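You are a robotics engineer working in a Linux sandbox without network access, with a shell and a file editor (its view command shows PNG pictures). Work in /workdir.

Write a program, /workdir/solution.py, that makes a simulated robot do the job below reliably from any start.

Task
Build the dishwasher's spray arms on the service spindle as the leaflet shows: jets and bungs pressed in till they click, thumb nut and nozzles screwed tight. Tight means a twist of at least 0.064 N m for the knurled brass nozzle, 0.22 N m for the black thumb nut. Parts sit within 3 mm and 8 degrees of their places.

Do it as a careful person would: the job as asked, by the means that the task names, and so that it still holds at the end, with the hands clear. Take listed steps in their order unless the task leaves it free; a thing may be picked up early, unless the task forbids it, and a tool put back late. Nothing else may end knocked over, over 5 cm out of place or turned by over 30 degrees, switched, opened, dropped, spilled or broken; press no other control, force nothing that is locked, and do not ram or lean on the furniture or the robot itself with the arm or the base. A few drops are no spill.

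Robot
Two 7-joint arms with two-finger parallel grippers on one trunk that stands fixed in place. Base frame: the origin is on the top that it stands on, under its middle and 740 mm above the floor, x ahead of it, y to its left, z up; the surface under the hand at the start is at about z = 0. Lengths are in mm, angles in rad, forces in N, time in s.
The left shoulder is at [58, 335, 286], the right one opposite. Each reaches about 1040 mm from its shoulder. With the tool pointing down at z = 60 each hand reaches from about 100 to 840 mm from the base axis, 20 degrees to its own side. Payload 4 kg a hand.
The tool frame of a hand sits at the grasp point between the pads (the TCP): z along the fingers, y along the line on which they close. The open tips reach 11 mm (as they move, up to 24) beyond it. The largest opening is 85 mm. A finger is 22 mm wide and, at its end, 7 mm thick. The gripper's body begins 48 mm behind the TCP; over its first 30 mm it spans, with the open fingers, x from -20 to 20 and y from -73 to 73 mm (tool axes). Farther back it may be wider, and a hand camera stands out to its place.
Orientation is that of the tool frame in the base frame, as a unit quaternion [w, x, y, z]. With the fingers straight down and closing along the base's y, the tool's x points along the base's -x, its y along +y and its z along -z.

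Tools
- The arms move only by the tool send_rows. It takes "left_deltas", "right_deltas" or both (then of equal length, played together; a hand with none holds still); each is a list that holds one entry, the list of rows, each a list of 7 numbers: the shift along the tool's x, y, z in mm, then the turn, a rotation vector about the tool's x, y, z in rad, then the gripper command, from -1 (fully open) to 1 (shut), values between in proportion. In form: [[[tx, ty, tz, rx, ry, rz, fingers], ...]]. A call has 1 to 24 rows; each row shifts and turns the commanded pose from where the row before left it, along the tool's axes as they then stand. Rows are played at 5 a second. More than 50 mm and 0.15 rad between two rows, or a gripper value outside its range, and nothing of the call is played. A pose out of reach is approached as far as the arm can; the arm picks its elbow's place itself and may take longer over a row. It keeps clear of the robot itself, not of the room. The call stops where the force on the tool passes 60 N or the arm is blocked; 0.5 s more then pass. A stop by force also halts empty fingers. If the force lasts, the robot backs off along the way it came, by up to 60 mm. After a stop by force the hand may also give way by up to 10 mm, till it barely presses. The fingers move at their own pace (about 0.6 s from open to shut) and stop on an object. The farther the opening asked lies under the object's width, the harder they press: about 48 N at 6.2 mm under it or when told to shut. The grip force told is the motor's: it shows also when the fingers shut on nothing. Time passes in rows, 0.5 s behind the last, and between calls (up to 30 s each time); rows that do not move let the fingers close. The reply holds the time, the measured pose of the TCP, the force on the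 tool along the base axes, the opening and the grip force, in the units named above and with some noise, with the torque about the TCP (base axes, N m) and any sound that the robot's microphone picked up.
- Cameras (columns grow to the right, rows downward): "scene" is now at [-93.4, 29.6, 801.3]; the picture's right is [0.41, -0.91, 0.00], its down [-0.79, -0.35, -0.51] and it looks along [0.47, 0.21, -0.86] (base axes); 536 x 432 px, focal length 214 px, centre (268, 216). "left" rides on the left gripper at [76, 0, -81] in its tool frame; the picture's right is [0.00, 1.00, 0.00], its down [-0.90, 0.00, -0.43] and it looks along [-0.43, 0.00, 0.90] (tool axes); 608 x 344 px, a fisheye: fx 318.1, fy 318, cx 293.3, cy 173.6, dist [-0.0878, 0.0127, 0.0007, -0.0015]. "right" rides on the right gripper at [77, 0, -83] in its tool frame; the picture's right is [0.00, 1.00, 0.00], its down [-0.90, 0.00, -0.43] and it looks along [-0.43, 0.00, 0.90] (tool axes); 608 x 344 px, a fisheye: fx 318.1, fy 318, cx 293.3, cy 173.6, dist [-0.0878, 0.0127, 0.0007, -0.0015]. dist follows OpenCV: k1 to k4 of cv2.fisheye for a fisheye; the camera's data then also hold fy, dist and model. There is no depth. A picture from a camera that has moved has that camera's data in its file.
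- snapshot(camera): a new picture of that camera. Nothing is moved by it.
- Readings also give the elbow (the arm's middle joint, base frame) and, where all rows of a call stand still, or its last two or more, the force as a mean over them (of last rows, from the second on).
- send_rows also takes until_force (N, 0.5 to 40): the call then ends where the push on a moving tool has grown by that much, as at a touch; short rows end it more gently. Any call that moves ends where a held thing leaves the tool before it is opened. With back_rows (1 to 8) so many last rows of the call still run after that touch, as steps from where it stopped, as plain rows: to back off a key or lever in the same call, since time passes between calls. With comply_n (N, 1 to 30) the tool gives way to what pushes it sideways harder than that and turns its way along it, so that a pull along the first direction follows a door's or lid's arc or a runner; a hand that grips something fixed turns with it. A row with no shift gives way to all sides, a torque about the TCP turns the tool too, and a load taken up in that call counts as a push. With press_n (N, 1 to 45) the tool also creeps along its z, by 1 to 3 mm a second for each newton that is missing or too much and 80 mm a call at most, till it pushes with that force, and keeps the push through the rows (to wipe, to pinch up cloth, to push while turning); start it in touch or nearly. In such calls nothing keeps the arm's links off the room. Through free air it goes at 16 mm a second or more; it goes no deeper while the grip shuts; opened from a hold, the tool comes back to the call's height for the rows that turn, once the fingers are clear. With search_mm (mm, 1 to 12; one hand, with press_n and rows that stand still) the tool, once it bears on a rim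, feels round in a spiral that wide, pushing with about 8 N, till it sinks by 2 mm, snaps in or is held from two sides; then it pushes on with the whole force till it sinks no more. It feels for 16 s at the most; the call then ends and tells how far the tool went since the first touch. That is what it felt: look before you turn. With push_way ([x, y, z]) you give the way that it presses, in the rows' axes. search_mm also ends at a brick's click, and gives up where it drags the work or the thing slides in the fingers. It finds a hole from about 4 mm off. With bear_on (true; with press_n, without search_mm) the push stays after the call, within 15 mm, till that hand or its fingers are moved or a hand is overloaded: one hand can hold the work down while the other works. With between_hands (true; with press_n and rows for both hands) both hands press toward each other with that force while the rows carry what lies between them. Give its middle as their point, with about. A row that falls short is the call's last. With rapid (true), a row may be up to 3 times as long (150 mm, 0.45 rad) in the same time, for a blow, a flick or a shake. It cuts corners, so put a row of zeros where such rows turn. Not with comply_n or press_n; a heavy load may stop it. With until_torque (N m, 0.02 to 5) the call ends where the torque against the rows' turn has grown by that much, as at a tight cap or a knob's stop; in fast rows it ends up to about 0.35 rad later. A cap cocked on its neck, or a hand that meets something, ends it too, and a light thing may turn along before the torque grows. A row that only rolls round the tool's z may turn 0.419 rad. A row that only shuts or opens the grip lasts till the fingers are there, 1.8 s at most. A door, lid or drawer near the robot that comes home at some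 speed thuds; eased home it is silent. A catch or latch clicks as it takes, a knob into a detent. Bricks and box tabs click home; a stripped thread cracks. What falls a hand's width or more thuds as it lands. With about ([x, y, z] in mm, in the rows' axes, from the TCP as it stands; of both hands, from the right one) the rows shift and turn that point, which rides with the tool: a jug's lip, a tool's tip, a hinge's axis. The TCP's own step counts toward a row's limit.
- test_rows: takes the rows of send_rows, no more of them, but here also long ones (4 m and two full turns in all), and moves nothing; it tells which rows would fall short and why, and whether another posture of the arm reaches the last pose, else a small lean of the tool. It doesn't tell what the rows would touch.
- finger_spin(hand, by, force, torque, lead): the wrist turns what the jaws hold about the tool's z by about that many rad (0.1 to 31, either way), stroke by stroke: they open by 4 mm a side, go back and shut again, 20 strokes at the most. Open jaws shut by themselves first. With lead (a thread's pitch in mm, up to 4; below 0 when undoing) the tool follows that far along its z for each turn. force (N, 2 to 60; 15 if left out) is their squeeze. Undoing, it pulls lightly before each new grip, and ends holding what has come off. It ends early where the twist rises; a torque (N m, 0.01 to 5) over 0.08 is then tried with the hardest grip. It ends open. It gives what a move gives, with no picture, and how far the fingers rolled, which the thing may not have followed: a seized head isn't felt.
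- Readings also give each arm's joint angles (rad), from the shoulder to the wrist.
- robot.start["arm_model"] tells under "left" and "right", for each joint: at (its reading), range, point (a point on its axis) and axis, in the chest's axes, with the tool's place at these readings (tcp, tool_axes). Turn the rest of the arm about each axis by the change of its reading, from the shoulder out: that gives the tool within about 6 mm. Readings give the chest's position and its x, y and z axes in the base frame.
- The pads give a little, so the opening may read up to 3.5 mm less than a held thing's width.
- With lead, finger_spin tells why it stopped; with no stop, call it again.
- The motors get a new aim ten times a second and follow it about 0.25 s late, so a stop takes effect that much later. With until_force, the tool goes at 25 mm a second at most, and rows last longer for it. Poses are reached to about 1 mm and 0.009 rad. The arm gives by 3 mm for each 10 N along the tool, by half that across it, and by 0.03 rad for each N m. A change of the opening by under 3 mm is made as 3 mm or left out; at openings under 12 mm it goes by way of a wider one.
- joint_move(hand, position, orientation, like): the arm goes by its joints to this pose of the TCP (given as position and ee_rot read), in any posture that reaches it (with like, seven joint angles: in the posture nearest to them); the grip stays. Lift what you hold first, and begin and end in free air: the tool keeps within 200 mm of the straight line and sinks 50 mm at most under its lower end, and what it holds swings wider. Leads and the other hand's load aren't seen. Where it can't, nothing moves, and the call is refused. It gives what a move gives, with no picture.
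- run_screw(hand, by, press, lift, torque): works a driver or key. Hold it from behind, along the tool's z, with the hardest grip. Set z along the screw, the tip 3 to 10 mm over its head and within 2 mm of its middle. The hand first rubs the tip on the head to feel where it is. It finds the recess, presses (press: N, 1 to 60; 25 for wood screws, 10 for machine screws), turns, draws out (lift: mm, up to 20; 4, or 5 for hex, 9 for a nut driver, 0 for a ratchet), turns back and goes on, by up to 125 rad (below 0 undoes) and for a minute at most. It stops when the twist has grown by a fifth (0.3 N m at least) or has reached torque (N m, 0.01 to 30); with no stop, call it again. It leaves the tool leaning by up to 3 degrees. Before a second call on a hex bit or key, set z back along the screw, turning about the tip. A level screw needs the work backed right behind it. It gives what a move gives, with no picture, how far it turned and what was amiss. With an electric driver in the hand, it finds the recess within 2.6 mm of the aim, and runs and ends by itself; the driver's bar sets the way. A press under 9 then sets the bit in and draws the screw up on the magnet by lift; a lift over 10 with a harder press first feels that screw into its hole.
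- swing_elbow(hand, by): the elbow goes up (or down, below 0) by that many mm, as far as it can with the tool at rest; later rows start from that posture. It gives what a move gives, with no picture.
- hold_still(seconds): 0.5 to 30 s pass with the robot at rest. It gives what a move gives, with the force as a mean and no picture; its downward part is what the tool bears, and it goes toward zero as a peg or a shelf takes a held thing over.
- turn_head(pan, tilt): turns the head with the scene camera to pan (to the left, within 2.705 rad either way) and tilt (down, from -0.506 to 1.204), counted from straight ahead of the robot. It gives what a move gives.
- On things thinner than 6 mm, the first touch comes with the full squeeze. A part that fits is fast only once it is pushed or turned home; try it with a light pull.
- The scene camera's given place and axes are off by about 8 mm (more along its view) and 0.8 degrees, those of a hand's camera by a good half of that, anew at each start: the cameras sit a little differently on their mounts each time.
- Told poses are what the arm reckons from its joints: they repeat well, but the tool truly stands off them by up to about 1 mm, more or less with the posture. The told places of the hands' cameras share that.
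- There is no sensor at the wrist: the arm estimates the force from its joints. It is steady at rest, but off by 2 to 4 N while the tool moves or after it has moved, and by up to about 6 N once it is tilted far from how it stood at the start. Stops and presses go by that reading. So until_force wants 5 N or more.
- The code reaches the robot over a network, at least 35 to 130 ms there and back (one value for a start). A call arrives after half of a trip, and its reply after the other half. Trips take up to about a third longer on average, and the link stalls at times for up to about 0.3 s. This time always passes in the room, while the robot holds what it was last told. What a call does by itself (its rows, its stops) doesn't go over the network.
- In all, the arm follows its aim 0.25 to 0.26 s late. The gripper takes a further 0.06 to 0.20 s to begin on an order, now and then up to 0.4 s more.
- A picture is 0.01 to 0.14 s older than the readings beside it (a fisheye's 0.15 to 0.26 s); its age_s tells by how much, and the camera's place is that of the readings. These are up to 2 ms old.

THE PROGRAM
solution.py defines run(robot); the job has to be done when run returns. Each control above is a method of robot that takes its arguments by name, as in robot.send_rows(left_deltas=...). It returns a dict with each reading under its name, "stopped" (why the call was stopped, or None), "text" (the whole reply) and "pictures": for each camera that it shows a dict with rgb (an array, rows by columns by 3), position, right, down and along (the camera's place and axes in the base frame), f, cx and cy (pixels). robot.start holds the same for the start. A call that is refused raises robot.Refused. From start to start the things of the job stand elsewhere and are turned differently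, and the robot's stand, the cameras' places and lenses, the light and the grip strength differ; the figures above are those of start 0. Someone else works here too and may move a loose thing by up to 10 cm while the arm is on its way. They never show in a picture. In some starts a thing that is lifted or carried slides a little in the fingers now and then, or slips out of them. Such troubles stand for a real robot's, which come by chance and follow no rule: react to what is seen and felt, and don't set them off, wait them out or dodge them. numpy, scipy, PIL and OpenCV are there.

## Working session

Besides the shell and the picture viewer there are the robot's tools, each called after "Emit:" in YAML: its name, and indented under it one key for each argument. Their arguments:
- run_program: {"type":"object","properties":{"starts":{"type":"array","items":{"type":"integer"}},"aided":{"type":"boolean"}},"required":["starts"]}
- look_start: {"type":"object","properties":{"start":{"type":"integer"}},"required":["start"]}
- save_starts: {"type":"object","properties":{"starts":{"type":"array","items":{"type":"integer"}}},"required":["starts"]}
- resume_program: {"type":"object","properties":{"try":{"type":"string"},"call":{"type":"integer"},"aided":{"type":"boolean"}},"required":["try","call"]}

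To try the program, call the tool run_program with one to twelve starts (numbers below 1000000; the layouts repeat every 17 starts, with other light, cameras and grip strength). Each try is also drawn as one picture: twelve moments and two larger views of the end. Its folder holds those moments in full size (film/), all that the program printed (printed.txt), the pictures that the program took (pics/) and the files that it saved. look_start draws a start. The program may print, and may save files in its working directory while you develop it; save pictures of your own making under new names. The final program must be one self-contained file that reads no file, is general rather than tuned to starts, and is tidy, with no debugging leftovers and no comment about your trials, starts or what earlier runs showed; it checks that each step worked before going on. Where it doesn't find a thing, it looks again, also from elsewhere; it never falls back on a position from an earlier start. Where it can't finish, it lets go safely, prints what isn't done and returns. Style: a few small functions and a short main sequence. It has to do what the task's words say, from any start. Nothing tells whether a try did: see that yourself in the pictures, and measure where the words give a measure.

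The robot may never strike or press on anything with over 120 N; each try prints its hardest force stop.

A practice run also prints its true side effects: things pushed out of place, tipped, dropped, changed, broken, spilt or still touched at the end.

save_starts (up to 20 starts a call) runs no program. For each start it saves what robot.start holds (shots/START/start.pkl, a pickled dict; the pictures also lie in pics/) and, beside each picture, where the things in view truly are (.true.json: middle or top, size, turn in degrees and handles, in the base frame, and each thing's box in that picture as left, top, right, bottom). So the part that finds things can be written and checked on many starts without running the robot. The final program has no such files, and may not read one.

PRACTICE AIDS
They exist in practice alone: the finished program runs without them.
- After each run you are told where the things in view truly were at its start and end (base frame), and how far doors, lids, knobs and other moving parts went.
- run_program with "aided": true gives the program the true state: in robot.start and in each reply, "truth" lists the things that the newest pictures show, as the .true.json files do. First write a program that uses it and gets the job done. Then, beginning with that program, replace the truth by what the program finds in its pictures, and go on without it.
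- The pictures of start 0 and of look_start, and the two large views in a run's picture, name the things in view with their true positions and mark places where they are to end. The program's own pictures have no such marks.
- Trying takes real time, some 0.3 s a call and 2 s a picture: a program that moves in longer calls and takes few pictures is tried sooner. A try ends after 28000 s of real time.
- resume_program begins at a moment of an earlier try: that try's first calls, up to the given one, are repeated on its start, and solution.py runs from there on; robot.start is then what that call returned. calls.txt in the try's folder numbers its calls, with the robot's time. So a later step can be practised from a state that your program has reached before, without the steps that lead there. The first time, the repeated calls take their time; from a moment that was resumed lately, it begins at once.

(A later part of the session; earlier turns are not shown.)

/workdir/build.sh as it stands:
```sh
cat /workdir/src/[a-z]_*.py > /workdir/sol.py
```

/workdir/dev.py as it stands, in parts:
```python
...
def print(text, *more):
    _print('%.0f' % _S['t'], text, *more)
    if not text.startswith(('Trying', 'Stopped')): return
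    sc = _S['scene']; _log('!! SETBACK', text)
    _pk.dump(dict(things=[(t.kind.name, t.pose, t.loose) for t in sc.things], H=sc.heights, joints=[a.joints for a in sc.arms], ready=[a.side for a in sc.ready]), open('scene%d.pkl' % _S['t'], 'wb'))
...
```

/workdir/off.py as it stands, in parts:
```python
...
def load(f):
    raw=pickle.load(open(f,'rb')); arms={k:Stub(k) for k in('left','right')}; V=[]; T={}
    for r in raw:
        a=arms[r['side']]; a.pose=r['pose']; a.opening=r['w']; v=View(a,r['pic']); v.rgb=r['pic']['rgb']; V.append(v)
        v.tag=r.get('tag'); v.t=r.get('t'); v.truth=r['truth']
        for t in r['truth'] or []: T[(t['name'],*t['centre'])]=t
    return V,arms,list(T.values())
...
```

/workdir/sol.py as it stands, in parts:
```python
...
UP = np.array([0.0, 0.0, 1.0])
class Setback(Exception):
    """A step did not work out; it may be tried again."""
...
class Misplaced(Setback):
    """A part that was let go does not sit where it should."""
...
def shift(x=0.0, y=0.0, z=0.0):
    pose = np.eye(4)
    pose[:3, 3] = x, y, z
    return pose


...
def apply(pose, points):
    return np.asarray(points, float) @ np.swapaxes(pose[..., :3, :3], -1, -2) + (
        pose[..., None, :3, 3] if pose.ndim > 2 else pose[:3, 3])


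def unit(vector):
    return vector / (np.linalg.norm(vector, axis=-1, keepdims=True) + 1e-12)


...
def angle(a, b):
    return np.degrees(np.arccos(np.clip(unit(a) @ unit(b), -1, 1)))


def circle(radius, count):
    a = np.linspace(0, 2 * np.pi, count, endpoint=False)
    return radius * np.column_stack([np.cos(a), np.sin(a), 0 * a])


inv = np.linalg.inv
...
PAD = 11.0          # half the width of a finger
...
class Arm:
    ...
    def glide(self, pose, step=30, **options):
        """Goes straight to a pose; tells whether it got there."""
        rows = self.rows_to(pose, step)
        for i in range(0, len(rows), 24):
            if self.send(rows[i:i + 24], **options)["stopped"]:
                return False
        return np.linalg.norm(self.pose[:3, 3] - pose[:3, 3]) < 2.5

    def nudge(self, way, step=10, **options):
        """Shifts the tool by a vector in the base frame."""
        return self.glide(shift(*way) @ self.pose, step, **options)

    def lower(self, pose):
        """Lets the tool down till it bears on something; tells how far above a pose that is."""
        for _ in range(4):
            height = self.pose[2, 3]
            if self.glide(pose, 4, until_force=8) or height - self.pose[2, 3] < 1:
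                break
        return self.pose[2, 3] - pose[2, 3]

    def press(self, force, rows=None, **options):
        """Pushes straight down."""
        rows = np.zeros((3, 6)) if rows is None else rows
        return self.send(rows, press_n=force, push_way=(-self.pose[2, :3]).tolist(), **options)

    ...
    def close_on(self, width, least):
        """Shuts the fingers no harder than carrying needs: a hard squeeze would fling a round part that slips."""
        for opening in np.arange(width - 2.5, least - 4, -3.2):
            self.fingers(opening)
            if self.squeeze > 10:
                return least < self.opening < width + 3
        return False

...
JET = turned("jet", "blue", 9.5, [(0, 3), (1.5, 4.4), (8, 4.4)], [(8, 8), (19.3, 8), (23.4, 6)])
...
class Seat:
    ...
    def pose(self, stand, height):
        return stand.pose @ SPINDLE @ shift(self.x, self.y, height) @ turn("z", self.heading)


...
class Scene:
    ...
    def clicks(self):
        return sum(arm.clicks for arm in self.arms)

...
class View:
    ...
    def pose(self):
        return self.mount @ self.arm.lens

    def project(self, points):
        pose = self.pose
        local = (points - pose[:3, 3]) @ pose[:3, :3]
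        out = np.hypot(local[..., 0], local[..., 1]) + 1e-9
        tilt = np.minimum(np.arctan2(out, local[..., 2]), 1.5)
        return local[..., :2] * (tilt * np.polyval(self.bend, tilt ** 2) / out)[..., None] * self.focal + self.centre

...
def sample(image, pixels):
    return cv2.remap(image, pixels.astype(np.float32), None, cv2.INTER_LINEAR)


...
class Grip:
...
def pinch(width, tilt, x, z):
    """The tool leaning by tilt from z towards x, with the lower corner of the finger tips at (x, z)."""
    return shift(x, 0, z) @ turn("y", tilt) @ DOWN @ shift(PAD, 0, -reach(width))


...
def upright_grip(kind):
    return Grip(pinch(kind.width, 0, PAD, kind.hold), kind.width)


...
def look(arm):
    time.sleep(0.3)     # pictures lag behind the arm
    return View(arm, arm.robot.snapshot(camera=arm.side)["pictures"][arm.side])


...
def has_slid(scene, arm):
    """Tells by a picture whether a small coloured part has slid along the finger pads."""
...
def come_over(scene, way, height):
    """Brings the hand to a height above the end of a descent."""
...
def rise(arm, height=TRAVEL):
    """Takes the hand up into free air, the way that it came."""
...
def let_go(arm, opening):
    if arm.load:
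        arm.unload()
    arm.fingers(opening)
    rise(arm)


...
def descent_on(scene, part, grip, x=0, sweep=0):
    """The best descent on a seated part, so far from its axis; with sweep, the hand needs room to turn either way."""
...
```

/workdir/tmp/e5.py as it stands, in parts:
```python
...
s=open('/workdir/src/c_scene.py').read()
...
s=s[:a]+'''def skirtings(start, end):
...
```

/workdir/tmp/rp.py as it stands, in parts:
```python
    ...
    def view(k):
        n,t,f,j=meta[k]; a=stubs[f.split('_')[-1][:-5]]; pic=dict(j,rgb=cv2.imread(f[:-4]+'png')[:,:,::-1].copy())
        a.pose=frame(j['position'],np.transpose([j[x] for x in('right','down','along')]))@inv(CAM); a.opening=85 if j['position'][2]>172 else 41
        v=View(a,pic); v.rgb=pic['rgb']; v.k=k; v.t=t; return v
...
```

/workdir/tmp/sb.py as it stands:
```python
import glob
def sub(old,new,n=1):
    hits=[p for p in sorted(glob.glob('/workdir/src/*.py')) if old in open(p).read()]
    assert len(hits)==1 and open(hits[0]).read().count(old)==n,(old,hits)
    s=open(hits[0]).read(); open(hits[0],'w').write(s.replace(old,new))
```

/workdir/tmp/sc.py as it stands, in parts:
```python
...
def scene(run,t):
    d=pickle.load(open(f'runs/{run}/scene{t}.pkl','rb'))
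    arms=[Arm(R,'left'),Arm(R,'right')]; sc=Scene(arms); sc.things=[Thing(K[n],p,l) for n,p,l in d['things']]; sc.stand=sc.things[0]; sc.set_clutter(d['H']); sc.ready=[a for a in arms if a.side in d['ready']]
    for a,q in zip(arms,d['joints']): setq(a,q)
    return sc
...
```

```bash
cd /workdir && cat > tmp/bo2.py <<'E'
from rp import *
D=pickle.load(open('/workdir/tmp/bo_a.pkl','rb'))+pickle.load(open('/workdir/tmp/bo_b.pkl','rb'))
class V(View):
    def __init__(s,d):
        s.mount=d['cam']; s.arm=type('A',(),dict(lens=np.eye(4))); s.focal=d['focal']; s.centre=d['centre']-[220,140]; s.bend=d['bend']; s.light=d['light']
def bore(view,pose):
    rings=np.array([circle(radius,12)+UP*JET.height for radius in (1.5,4.6)])
    offsets=np.array(list(product(np.arange(-4,4.1,.5),np.arange(-4,4.1,.5),[0])))
    light=np.log(sample(view.light,view.project(apply(pose,(rings+offsets[:,None,None]).reshape(-1,3)).reshape(-1,24,3)))+0.02)
    return (np.percentile(light[:,12:],15,1)-light[:,:12].mean(1)).max()
for d in D:
    v=V(d); d['s']=bore(v,d['pose']); d['face']=unit(d['cam'][:3,3]-apply(d['pose'],UP*JET.height))[2]; d['px']=v.project(apply(d['pose'],UP*JET.height))
D.sort(key=lambda d:d['s']); print(len(D),np.round([d['s'] for d in D[:40]],2),np.percentile([d['face'] for d in D],[0,2,10,50,100]).round(2))
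cs=[]
for d in D[:30]:
    im=cv2.resize(d['rgb'][35:135,35:115,::-1],None,fx=1.8,fy=1.8,interpolation=cv2.INTER_CUBIC); cv2.circle(im,tuple(((d['px']-35)*1.8).astype(int)),2,(0,255,0),-1)
    cv2.putText(im,d['name'],(2,14),0,.5,(0,255,255),1); cv2.putText(im,'%.2f f%.2f'%(d['s'],d['face']),(2,172),0,.5,(0,255,255),1); cs.append(im)
cv2.imwrite('/workdir/tmp/bo.png',np.vstack([np.hstack(cs[i:i+10]) for i in range(0,30,10)]))
E
python3 tmp/bo2.py
```

```text
300 [0.03 0.29 0.31 0.38 0.42 0.6  0.65 0.66 0.68 0.73 0.74 0.74 0.75 0.76 0.76 0.76 0.76 0.77 0.77 0.77 0.78 0.78 0.79 0.79 0.79 0.79 0.8  0.8  0.81 0.82 0.82 0.82 0.82
 0.83 0.83 0.83 0.83 0.83 0.84 0.84] [0.68 0.69 0.71 0.82 0.93]
```

View /workdir/tmp/bo.png

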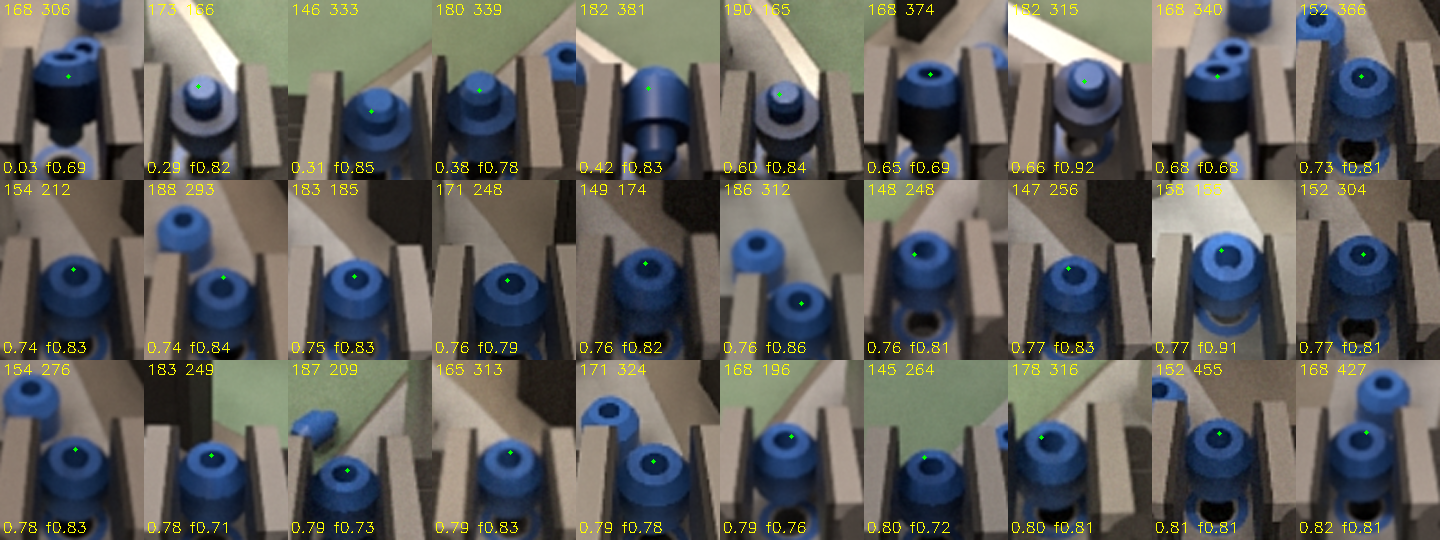

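```bash
cd /workdir && cat > tmp/bo3.py <<'E'
from rp import *
D=pickle.load(open('/workdir/tmp/bo_a.pkl','rb'))+pickle.load(open('/workdir/tmp/bo_b.pkl','rb'))
class V(View):
    def __init__(s,d):
        s.mount=d['cam']; s.arm=type('A',(),dict(lens=np.eye(4))); s.focal=d['focal']; s.centre=d['centre']-[220,140]; s.bend=d['bend']; s.light=d['light']
bad={'173 166','146 333','180 339','182 381','190 165','182 315'}; tip={'168 306','168 374','168 340'}
for r0,r1,w,how in product((1.2,1.8),(4.2,4.8),(3,4),('min-mean','min-max')):
    rings=np.array([circle(radius,16)+UP*JET.height for radius in (r0,r1)])
    offsets=np.array(list(product(np.arange(-w,w+.1,.5),np.arange(-w,w+.1,.5),[0]))); S={}
    for d in D:
        v=V(d); light=np.log(sample(v.light,v.project(apply(d['pose'],(rings+offsets[:,None,None]).reshape(-1,3)).reshape(-1,32,3)))+0.02)
        S[d['name']]=(light[:,16:].min(1)-(light[:,:16].mean(1) if how=='min-mean' else light[:,:16].max(1))).max()
    print(r0,r1,w,how,'bad',np.sort([S[k] for k in bad]).round(2),'tipped',np.sort([S[k] for k in tip]).round(2),'good',np.sort([s for k,s in S.items() if k not in bad|tip])[:4].round(2))
E
python3 tmp/bo3.py
```

```text
1.2 4.2 3 min-mean bad [-0.42 -0.38 -0.28 -0.11 -0.09  0.22] tipped [-0.2   0.82  0.85] good [0.29 0.67 0.7  0.7 ]
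1.2 4.2 3 min-max bad [-0.51 -0.44 -0.43 -0.32 -0.29 -0.22] tipped [-0.27  0.5   0.51] good [-0.07  0.56  0.59  0.61]
1.2 4.2 4 min-mean bad [-0.18 -0.17  0.    0.12  0.15  0.24] tipped [-0.2   0.82  0.85] good [0.34 0.67 0.7  0.7 ]
1.2 4.2 4 min-max bad [-0.41 -0.21 -0.1  -0.08 -0.08 -0.05] tipped [-0.27  0.5   0.51] good [0.13 0.56 0.59 0.61]
1.2 4.8 3 min-mean bad [-0.57 -0.4  -0.34 -0.11 -0.07  0.53] tipped [-0.42  0.68  0.72] good [0.58 0.64 0.67 0.67]
1.2 4.8 3 min-max bad [-0.69 -0.64 -0.4  -0.39 -0.29  0.09] tipped [-0.49  0.31  0.37] good [0.13 0.5  0.51 0.52]
1.2 4.8 4 min-mean bad [-0.05 -0.01  0.02  0.18  0.33  0.54] tipped [-0.19  0.68  0.72] good [0.58 0.64 0.67 0.67]
1.2 4.8 4 min-max bad [-0.5  -0.29 -0.08 -0.02  0.1   0.15] tipped [-0.34  0.31  0.37] good [0.25 0.5  0.51 0.52]
1.8 4.2 3 min-mean bad [-0.39 -0.38 -0.27 -0.16 -0.03  0.09] tipped [-0.22  0.42  0.52] good [0.31 0.56 0.65 0.66]
1.8 4.2 3 min-max bad [-0.5  -0.47 -0.46 -0.45 -0.32 -0.32] tipped [-0.4   0.    0.05] good [-0.16  0.25  0.5   0.52]
1.8 4.2 4 min-mean bad [-0.32 -0.18 -0.03  0.07  0.09  0.17] tipped [-0.22  0.46  0.52] good [0.31 0.65 0.66 0.67]
1.8 4.2 4 min-max bad [-0.43 -0.32 -0.31 -0.25 -0.24 -0.22] tipped [-0.4   0.    0.05] good [-0.16  0.5   0.52  0.53]
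1.8 4.8 3 min-mean bad [-0.63 -0.52 -0.34 -0.15 -0.01  0.4 ] tipped [-0.44  0.35  0.4 ] good [0.55 0.59 0.61 0.62]
1.8 4.8 3 min-max bad [-0.71 -0.63 -0.48 -0.44 -0.39 -0.01] tipped [-0.61 -0.14 -0.08] good [0.08 0.14 0.35 0.36]
1.8 4.8 4 min-mean bad [-0.21 -0.03 -0.02  0.14  0.34  0.4 ] tipped [-0.28  0.4   0.46] good [0.55 0.62 0.63 0.64]
1.8 4.8 4 min-max bad [-0.52 -0.31 -0.3  -0.22 -0.21 -0.01] tipped [-0.61 -0.14 -0.08] good [0.08 0.36 0.36 0.4 ]
```

```bash
cd /workdir/tmp && cat > e11.py <<'E'
from sb import sub
sub('''def has_slid(scene, arm):
    """Tells by a picture whether a small coloured part has slid along the finger pads."""
    view, kind = look(arm), arm.load.kind
''','''def lacks_bore(view, pose):
    """Tells whether the camera faces the place of a jet's head, and yet sees no dark bore about there."""
    rings = np.vstack([circle(1.2, 16), circle(4.2, 16)]) + UP * JET.height
    offsets = np.array(list(product(np.arange(-4, 4.1, 0.5), np.arange(-4, 4.1, 0.5), [0])))
    light = np.log(sample(view.light, view.project(apply(pose, rings + offsets[:, None]))) + 0.02)
    facing = angle(view.pose[:3, 3] - pose[:3, 3], pose[:3, 2]) < 48
    return facing and (light[:, 16:].min(1) - light[:, :16].max(1)).max() < 0.25


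def held_amiss(scene, arm):
    """Tells by a picture whether a small coloured part has slid along the pads, or a jet is the wrong way round."""
    view, kind = look(arm), arm.load.kind
    if kind is JET and lacks_bore(view, arm.pose @ inv(arm.grip)):
        return True
''')
sub('if seat.in_arm and has_slid(scene, arm):','if seat.in_arm and held_amiss(scene, arm):')
sub('''    if seat.slides < 2:
        seat.slides += 1
        raise Setback(f"the {seat.kind.name} has slid in the fingers")''','''    if seat.regrips < 2:
        seat.regrips += 1
        raise Setback(f"the {seat.kind.name} does not sit right in the fingers")''')
sub('    slides: int = 0\n','    regrips: int = 0\n')
sub('''def press_home(scene, seat):
    """Presses on a part's head with shut fingers till it clicks."""
    way = descent_on(scene, seat.part, Grip(pinch(0, 0, PAD, seat.kind.height), 0))
    arm = way.arm
    come_over(scene, way, 10)
    if abs(arm.lower(shift(z=-6) @ way.pose) - 5.5) > 4.5 and scene.clicks == seat.clicks:
        raise Misplaced(f"the {seat.kind.name} does not stand in its hole")
    for force in (25, 35, 45):
        if scene.clicks == seat.clicks or force == 25:
            arm.press(force, np.zeros((8, 6)))
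    for _ in range(6):
        if scene.clicks == seat.clicks and arm.force[2] < 53:
            arm.nudge(arm.force * [0.1, 0.1, 0] - UP * 1.5, 0.8)
    rise(arm)
    if scene.clicks == seat.clicks:
        raise Setback(f"the {seat.kind.name} does not click")
''','''def touch_head(scene, seat):
    """Sets shut fingers on the head of a part that is to be pressed in, and returns that arm."""
    way, stroke = descent_on(scene, seat.part, Grip(pinch(0, 0, PAD, seat.kind.height), 0)), seat.rest - seat.home
    come_over(scene, way, 10)
    if not 2.5 < way.arm.lower(shift(z=-stroke - 5) @ way.pose) < stroke + 9 and scene.clicks == seat.clicks:
        raise Misplaced(f"the {seat.kind.name} does not stand in its hole")
    return way.arm


def held_by_hole(scene, seat):
    """Pinches a part, and feels whether it can be shifted."""
    kind = seat.kind
    way = descent_on(scene, seat.part, upright_grip(kind))
    arm, held = way.arm, False
    come_over(scene, way, kind.height + 4)
    if arm.lower(way.pose) < 3 and arm.close_on(kind.width, kind.width - 4):
        held = not arm.glide(way.pose @ shift(y=7), 2, until_force=8)
        arm.glide(way.pose)
    let_go(arm, way.opening)
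    return held


def press_home(scene, seat):
    """Presses on a part's head till it clicks; one that merely lies on its hole would shoot out from a hard push."""
    arm = touch_head(scene, seat)
    arm.press(25, np.zeros((8, 6)))
    if scene.clicks == seat.clicks:
        rise(arm)
        if not held_by_hole(scene, seat):
            raise Misplaced(f"the {seat.kind.name} lies on top of its hole")
        arm = touch_head(scene, seat)
    for force in (35, 45):
        if scene.clicks == seat.clicks:
            arm.press(force, np.zeros((8, 6)))
    head = arm.pose
    for _ in range(6):
        if scene.clicks == seat.clicks and arm.force[2] < 53 and np.linalg.norm((arm.pose - head)[:2, 3]) < 3:
            arm.nudge(arm.force * [0.1, 0.1, 0] - UP * 1.5, 0.8)
    rise(arm)
    if scene.clicks == seat.clicks:
        raise Setback(f"the {seat.kind.name} does not click")
''')
E
python3 e11.py && cd .. && sh build.sh && awk 'length>120' sol.py; cat tmp/tail6.py | head -70; python3 tmp/snaps.py 051_start178 100 860 | cut -c1-70 | paste - -
```

```text
# ======== practice harness: parts planted under the wash arm, rinse arm left on a cheek ========
def _plant(scene, kind, rng):
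    S = scene.stand.pose @ SPINDLE
    for _ in range(40):
        x, y, a = (rng.uniform(-16, 22), rng.choice([-1, 1]) * rng.uniform(36, 108), rng.uniform(0, 360)) if rng.random() < .8 else (rng.uniform(36, 46), rng.uniform(-10, 10), rng.uniform(0, 360))
        for thing in [t for t in scene.things if t.kind is kind and t.loose and not leans(kind, t.pose)]:
            up = stance(kind, thing.pose)
            goal = S @ shift(x, y, 8) @ turn('z', a) @ (settled(kind, 'y', -90) if up == 0 else np.eye(4))
            if up < 0 or scene.gap(np.array([*apply(goal, kind.middle)[:2], 22, 12.]), thing) < 1: continue
            for grip, arm in product(sorted(moving_grips(kind, thing.pose), key=lambda g: g.cost)[:12], scene.ready):
                leave = descent_to(scene, arm, grip, kind, goal, thing)
                got = leave and descent_to(scene, arm, grip, kind, thing.pose, thing, leave.joints)
                if got:
                    take(scene, Carry(thing, grip, got, leave)); put_down(scene, leave); thing.loose = 'planted'
                    _print('planted', kind.name, round(x), round(y), round(a), 'stance', up); return
def _part(robot):
    scene, todo = Scene([Arm(robot, "left"), Arm(robot, "right")]), leaflet()
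    try:
        survey(scene); rng = np.random.default_rng(int(abs(scene.stand.middle[1]) * 100))
        for seat in {seat.kind: seat for seat in todo}.values(): persist(scene, seat, clear_stand)
        persist(scene, todo[0], fit_part)
        for i in (2, 8): persist(scene, todo[i], lambda sc, seat: _plant(sc, seat.kind, rng))
        planted = [t for t in scene.things if t.loose == 'planted']
        persist(scene, todo[1], fit_part)
        for t in planted:
            t.loose, t.gone, t.pose = True, True, shift(-60, 40) @ t.pose
            persist(scene, todo[2 if t.kind is JET else 8], fit_part); _print('%.0f' % _S['t'], 'done', t.kind.name)
        persist(scene, todo[10], fit_part)
        off = replace(todo[11], heading=rng.choice([-5, -3, 2, 4]), rest=101, home=101, cheeks=0)
        persist(scene, off, fit_part); _print('rinse arm off by', off.heading)
        todo[11].part = off.part; off.part.pose = todo[11].pose(scene.stand, 89)
        persist(scene, todo[11], fit_part)
    except Setback as e: print('Stopped %s' % e)
    withdraw(scene)
_run = _part
44 123.1 058_right.json [519.   6. 175.] looks at [481.  36.]	62 158.5 080_right.json [ 570. -133.  154.] looks at [513. -86.]
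73 177.1 093_right.json [550. -54. 247.] looks at [ 503. -258.]	77 184.3 097_right.json [ 621. -287.  247.] looks at [ 466. -142.]
80 191.3 101_right.json [489. -95. 248.] looks at [ 432. -298.]	83 197.4 104_right.json [ 549. -331.  247.] looks at [ 401. -180.]
86 206.1 108_right.json [ 572. -131.  153.] looks at [ 499. -131.]	91 215.8 114_right.json [477.   9. 247.] looks at [ 493. -201.]
94 223.8 117_right.json [ 570. -183.  312.] looks at [ 522. -153.]	98 234.4 122_right.json [200.  26. 175.] looks at [405. -33.]
101 240.3 125_right.json [ 258. -184.  237.] looks at [499. -25.]	104 251.7 129_right.json [ 441. -120.  176.] looks at [ 464. -124.]
120 279.3 147_right.json [268. -36. 161.] looks at [339. -62.]	137 305.9 165_right.json [ 370. -137.  100.] looks at [ 317. -284.]
157 335.0 187_right.json [258.  87. 153.] looks at [258.  14.]	172 352.5 203_right.json [317.  98. 282.] looks at [356. -30.]
175 358.7 206_right.json [489. -52. 248.] looks at [284.  -4.]	178 368.7 210_right.json [ 257. -122.  153.] looks at [262. -49.]
183 384.0 215_right.json [208. 106. 282.] looks at [271. -12.]	186 391.1 219_right.json [388.  11. 282.] looks at [254.  -3.]
189 398.6 222_right.json [141.  78. 247.] looks at [277. -86.]	192 404.0 225_right.json [371. -18. 247.] looks at [161. -37.]
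195 413.0 229_right.json [ 292. -195.  153.] looks at [ 297. -122.]	225 464.8 261_right.json [ 583. -331.  122.] looks at [ 472. -395.]
236 487.1 272_right.json [339.  58. 200.] looks at [484. -63.]	255 520.0 293_right.json [273. 204. 140.] looks at [303. 110.]
260 526.7 298_right.json [232. 227. 248.] looks at [340.  45.]	263 533.2 301_right.json [445. 107. 248.] looks at [233. 105.]
266 539.1 304_right.json [292.  84. 122.] looks at [216. -19.]	277 557.8 316_right.json [ 435. -128.  199.] looks at [313.  18.]
299 594.6 339_left.json [284.  22. 121.] looks at [157.  47.]	304 599.7 344_left.json [306.  22. 248.] looks at [96. 56.]
307 606.2 348_left.json [ 124. -135.  282.] looks at [208. -30.]	310 629.6 351_left.json [ 187. -150.  247.] looks at [-10. -70.]
316 645.1 358_right.json [171. 166. 248.] looks at [ 1. 40.]	321 665.9 363_right.json [235. 256. 100.] looks at [308. 396.]
332 693.0 375_right.json [361.  85. 208.] looks at [445. -15.]	349 724.5 393_right.json [285. 245. 154.] looks at [261. 176.]
367 751.6 412_right.json [300. 162. 122.] looks at [236.  50.]	377 769.0 422_right.json [ 444. -155.  199.] looks at [299. -32.]
395 799.0 441_right.json [458. 154. 153.] looks at [509. 101.]	406 815.7 452_right.json [485. 265. 311.] looks at [502. 211.]
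409 823.9 455_right.json [612. 152. 310.] looks at [554. 164.]	416 843.3 463_left.json [368. 330. 115.] looks at [474. 240.]
```

```bash
cd /workdir && python3 - <<'E'
import cv2,numpy as np
ims=[]
for n in '298_right','304_right','316_right','339_left','344_left','348_left':
    im=cv2.imread(f'/workdir/runs/051_start178/pics/{n}.png'); cv2.putText(im,n,(60,20),0,.6,(0,255,255),2); ims.append(im)
cv2.imwrite('/workdir/tmp/s178b.png',cv2.resize(np.vstack([np.hstack(ims[i:i+3]) for i in range(0,6,3)]),None,fx=.8,fy=.8,interpolation=cv2.INTER_AREA))
E
```

```text
(no output)
```

View /workdir/tmp/s178b.png

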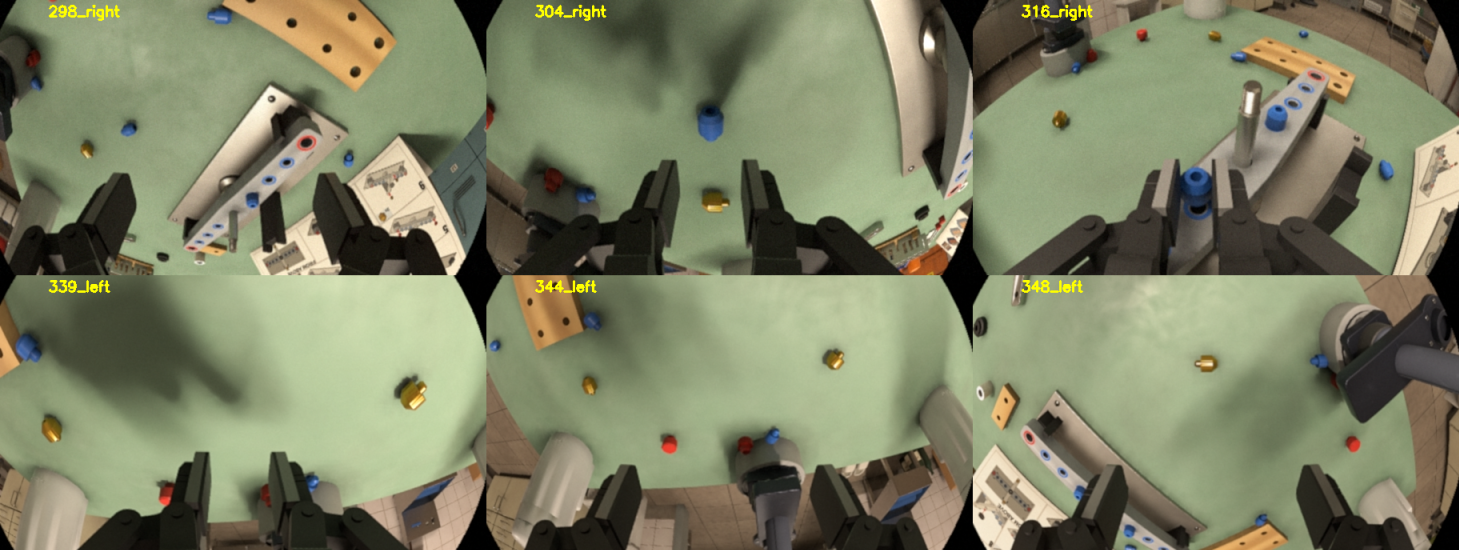

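```bash
cd /workdir && ls && wc -l src/*.py sol.py solution.py && cmp solution.py tmp/solution_051.py && cat build.sh mk.sh && ls runs | tail -20
```

```text
__pycache__
ba0.py
build.sh
core.py
core2.py
core3.py
dev.py
drop.py
ex1.py
kin0.py
lg.sh
lib0.py
meas.py
mk.sh
mkd.sh
mont.py
mv.py
off.py
ov.py
pics
runs
shots
sol.py
solution.py
src
st.py
start0
tmp
vis0.py
vw.py
   122 src/a_geom.py
   223 src/b_arm.py
   125 src/b_kinds.py
   159 src/c_scene.py
   182 src/d_vision.py
   252 src/e_find.py
   314 src/f_plan.py
   212 src/g_look.py
   427 src/h_steps.py
  2016 sol.py
  1980 solution.py
  6012 total
cat /workdir/src/[a-z]_*.py > /workdir/sol.py
sh /workdir/build.sh; cat /workdir/sol.py /workdir/dev.py > /workdir/solution.py; python3 -m pyflakes /workdir/sol.py 2>/dev/null; python3 -c "import ast;ast.parse(open('/workdir/solution.py').read())"
050_start176
050_start177
050_start178
050_start179
051_start178
051_start180
051_start181
051_start182
051_start183
051_start184
051_start185
051_start186
051_start187
051_start188
051_start189
051_start190
052_start182
053_start182
054_start182
055_start182
```

```bash
cd /workdir && diff tmp/solution_051.py sol.py
```

```text
447c447
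<     slides: int = 0
---
>     regrips: int = 0
1565,1566c1565,1575
< def has_slid(scene, arm):
<     """Tells by a picture whether a small coloured part has slid along the finger pads."""
---
> def lacks_bore(view, pose):
>     """Tells whether the camera faces the place of a jet's head, and yet sees no dark bore about there."""
>     rings = np.vstack([circle(1.2, 16), circle(4.2, 16)]) + UP * JET.height
>     offsets = np.array(list(product(np.arange(-4, 4.1, 0.5), np.arange(-4, 4.1, 0.5), [0])))
>     light = np.log(sample(view.light, view.project(apply(pose, rings + offsets[:, None]))) + 0.02)
>     facing = angle(view.pose[:3, 3] - pose[:3, 3], pose[:3, 2]) < 48
>     return facing and (light[:, 16:].min(1) - light[:, :16].max(1)).max() < 0.25
> 
> 
> def held_amiss(scene, arm):
>     """Tells by a picture whether a small coloured part has slid along the pads, or a jet is the wrong way round."""
1567a1577,1578
>     if kind is JET and lacks_bore(view, arm.pose @ inv(arm.grip)):
>         return True
1716,1718c1727,1729
<     if seat.slides < 2:
<         seat.slides += 1
<         raise Setback(f"the {seat.kind.name} has slid in the fingers")
---
>     if seat.regrips < 2:
>         seat.regrips += 1
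>         raise Setback(f"the {seat.kind.name} does not sit right in the fingers")
1725c1736
<     if seat.in_arm and has_slid(scene, arm):
---
>     if seat.in_arm and held_amiss(scene, arm):
1805,1808c1816,1818
< def press_home(scene, seat):
<     """Presses on a part's head with shut fingers till it clicks."""
<     way = descent_on(scene, seat.part, Grip(pinch(0, 0, PAD, seat.kind.height), 0))
<     arm = way.arm
---
> def touch_head(scene, seat):
>     """Sets shut fingers on the head of a part that is to be pressed in, and returns that arm."""
>     way, stroke = descent_on(scene, seat.part, Grip(pinch(0, 0, PAD, seat.kind.height), 0)), seat.rest - seat.home
1810c1820
<     if abs(arm.lower(shift(z=-6) @ way.pose) - 5.5) > 4.5 and scene.clicks == seat.clicks:
---
>     if not 2.5 < way.arm.lower(shift(z=-stroke - 5) @ way.pose) < stroke + 9 and scene.clicks == seat.clicks:
1812,1813c1822,1848
<     for force in (25, 35, 45):
<         if scene.clicks == seat.clicks or force == 25:
---
>     return way.arm
> 
> 
> def held_by_hole(scene, seat):
>     """Pinches a part, and feels whether it can be shifted."""
>     kind = seat.kind
>     way = descent_on(scene, seat.part, upright_grip(kind))
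>     arm, held = way.arm, False
>     come_over(scene, way, kind.height + 4)
>     if arm.lower(way.pose) < 3 and arm.close_on(kind.width, kind.width - 4):
>         held = not arm.glide(way.pose @ shift(y=7), 2, until_force=8)
>         arm.glide(way.pose)
>     let_go(arm, way.opening)
>     return held
> 
> 
> def press_home(scene, seat):
>     """Presses on a part's head till it clicks; one that merely lies on its hole would shoot out from a hard push."""
>     arm = touch_head(scene, seat)
>     arm.press(25, np.zeros((8, 6)))
>     if scene.clicks == seat.clicks:
>         rise(arm)
>         if not held_by_hole(scene, seat):
>             raise Misplaced(f"the {seat.kind.name} lies on top of its hole")
>         arm = touch_head(scene, seat)
>     for force in (35, 45):
>         if scene.clicks == seat.clicks:
1814a1850
>     head = arm.pose
1816c1852
<         if scene.clicks == seat.clicks and arm.force[2] < 53:
---
>         if scene.clicks == seat.clicks and arm.force[2] < 53 and np.linalg.norm((arm.pose - head)[:2, 3]) < 3:
```

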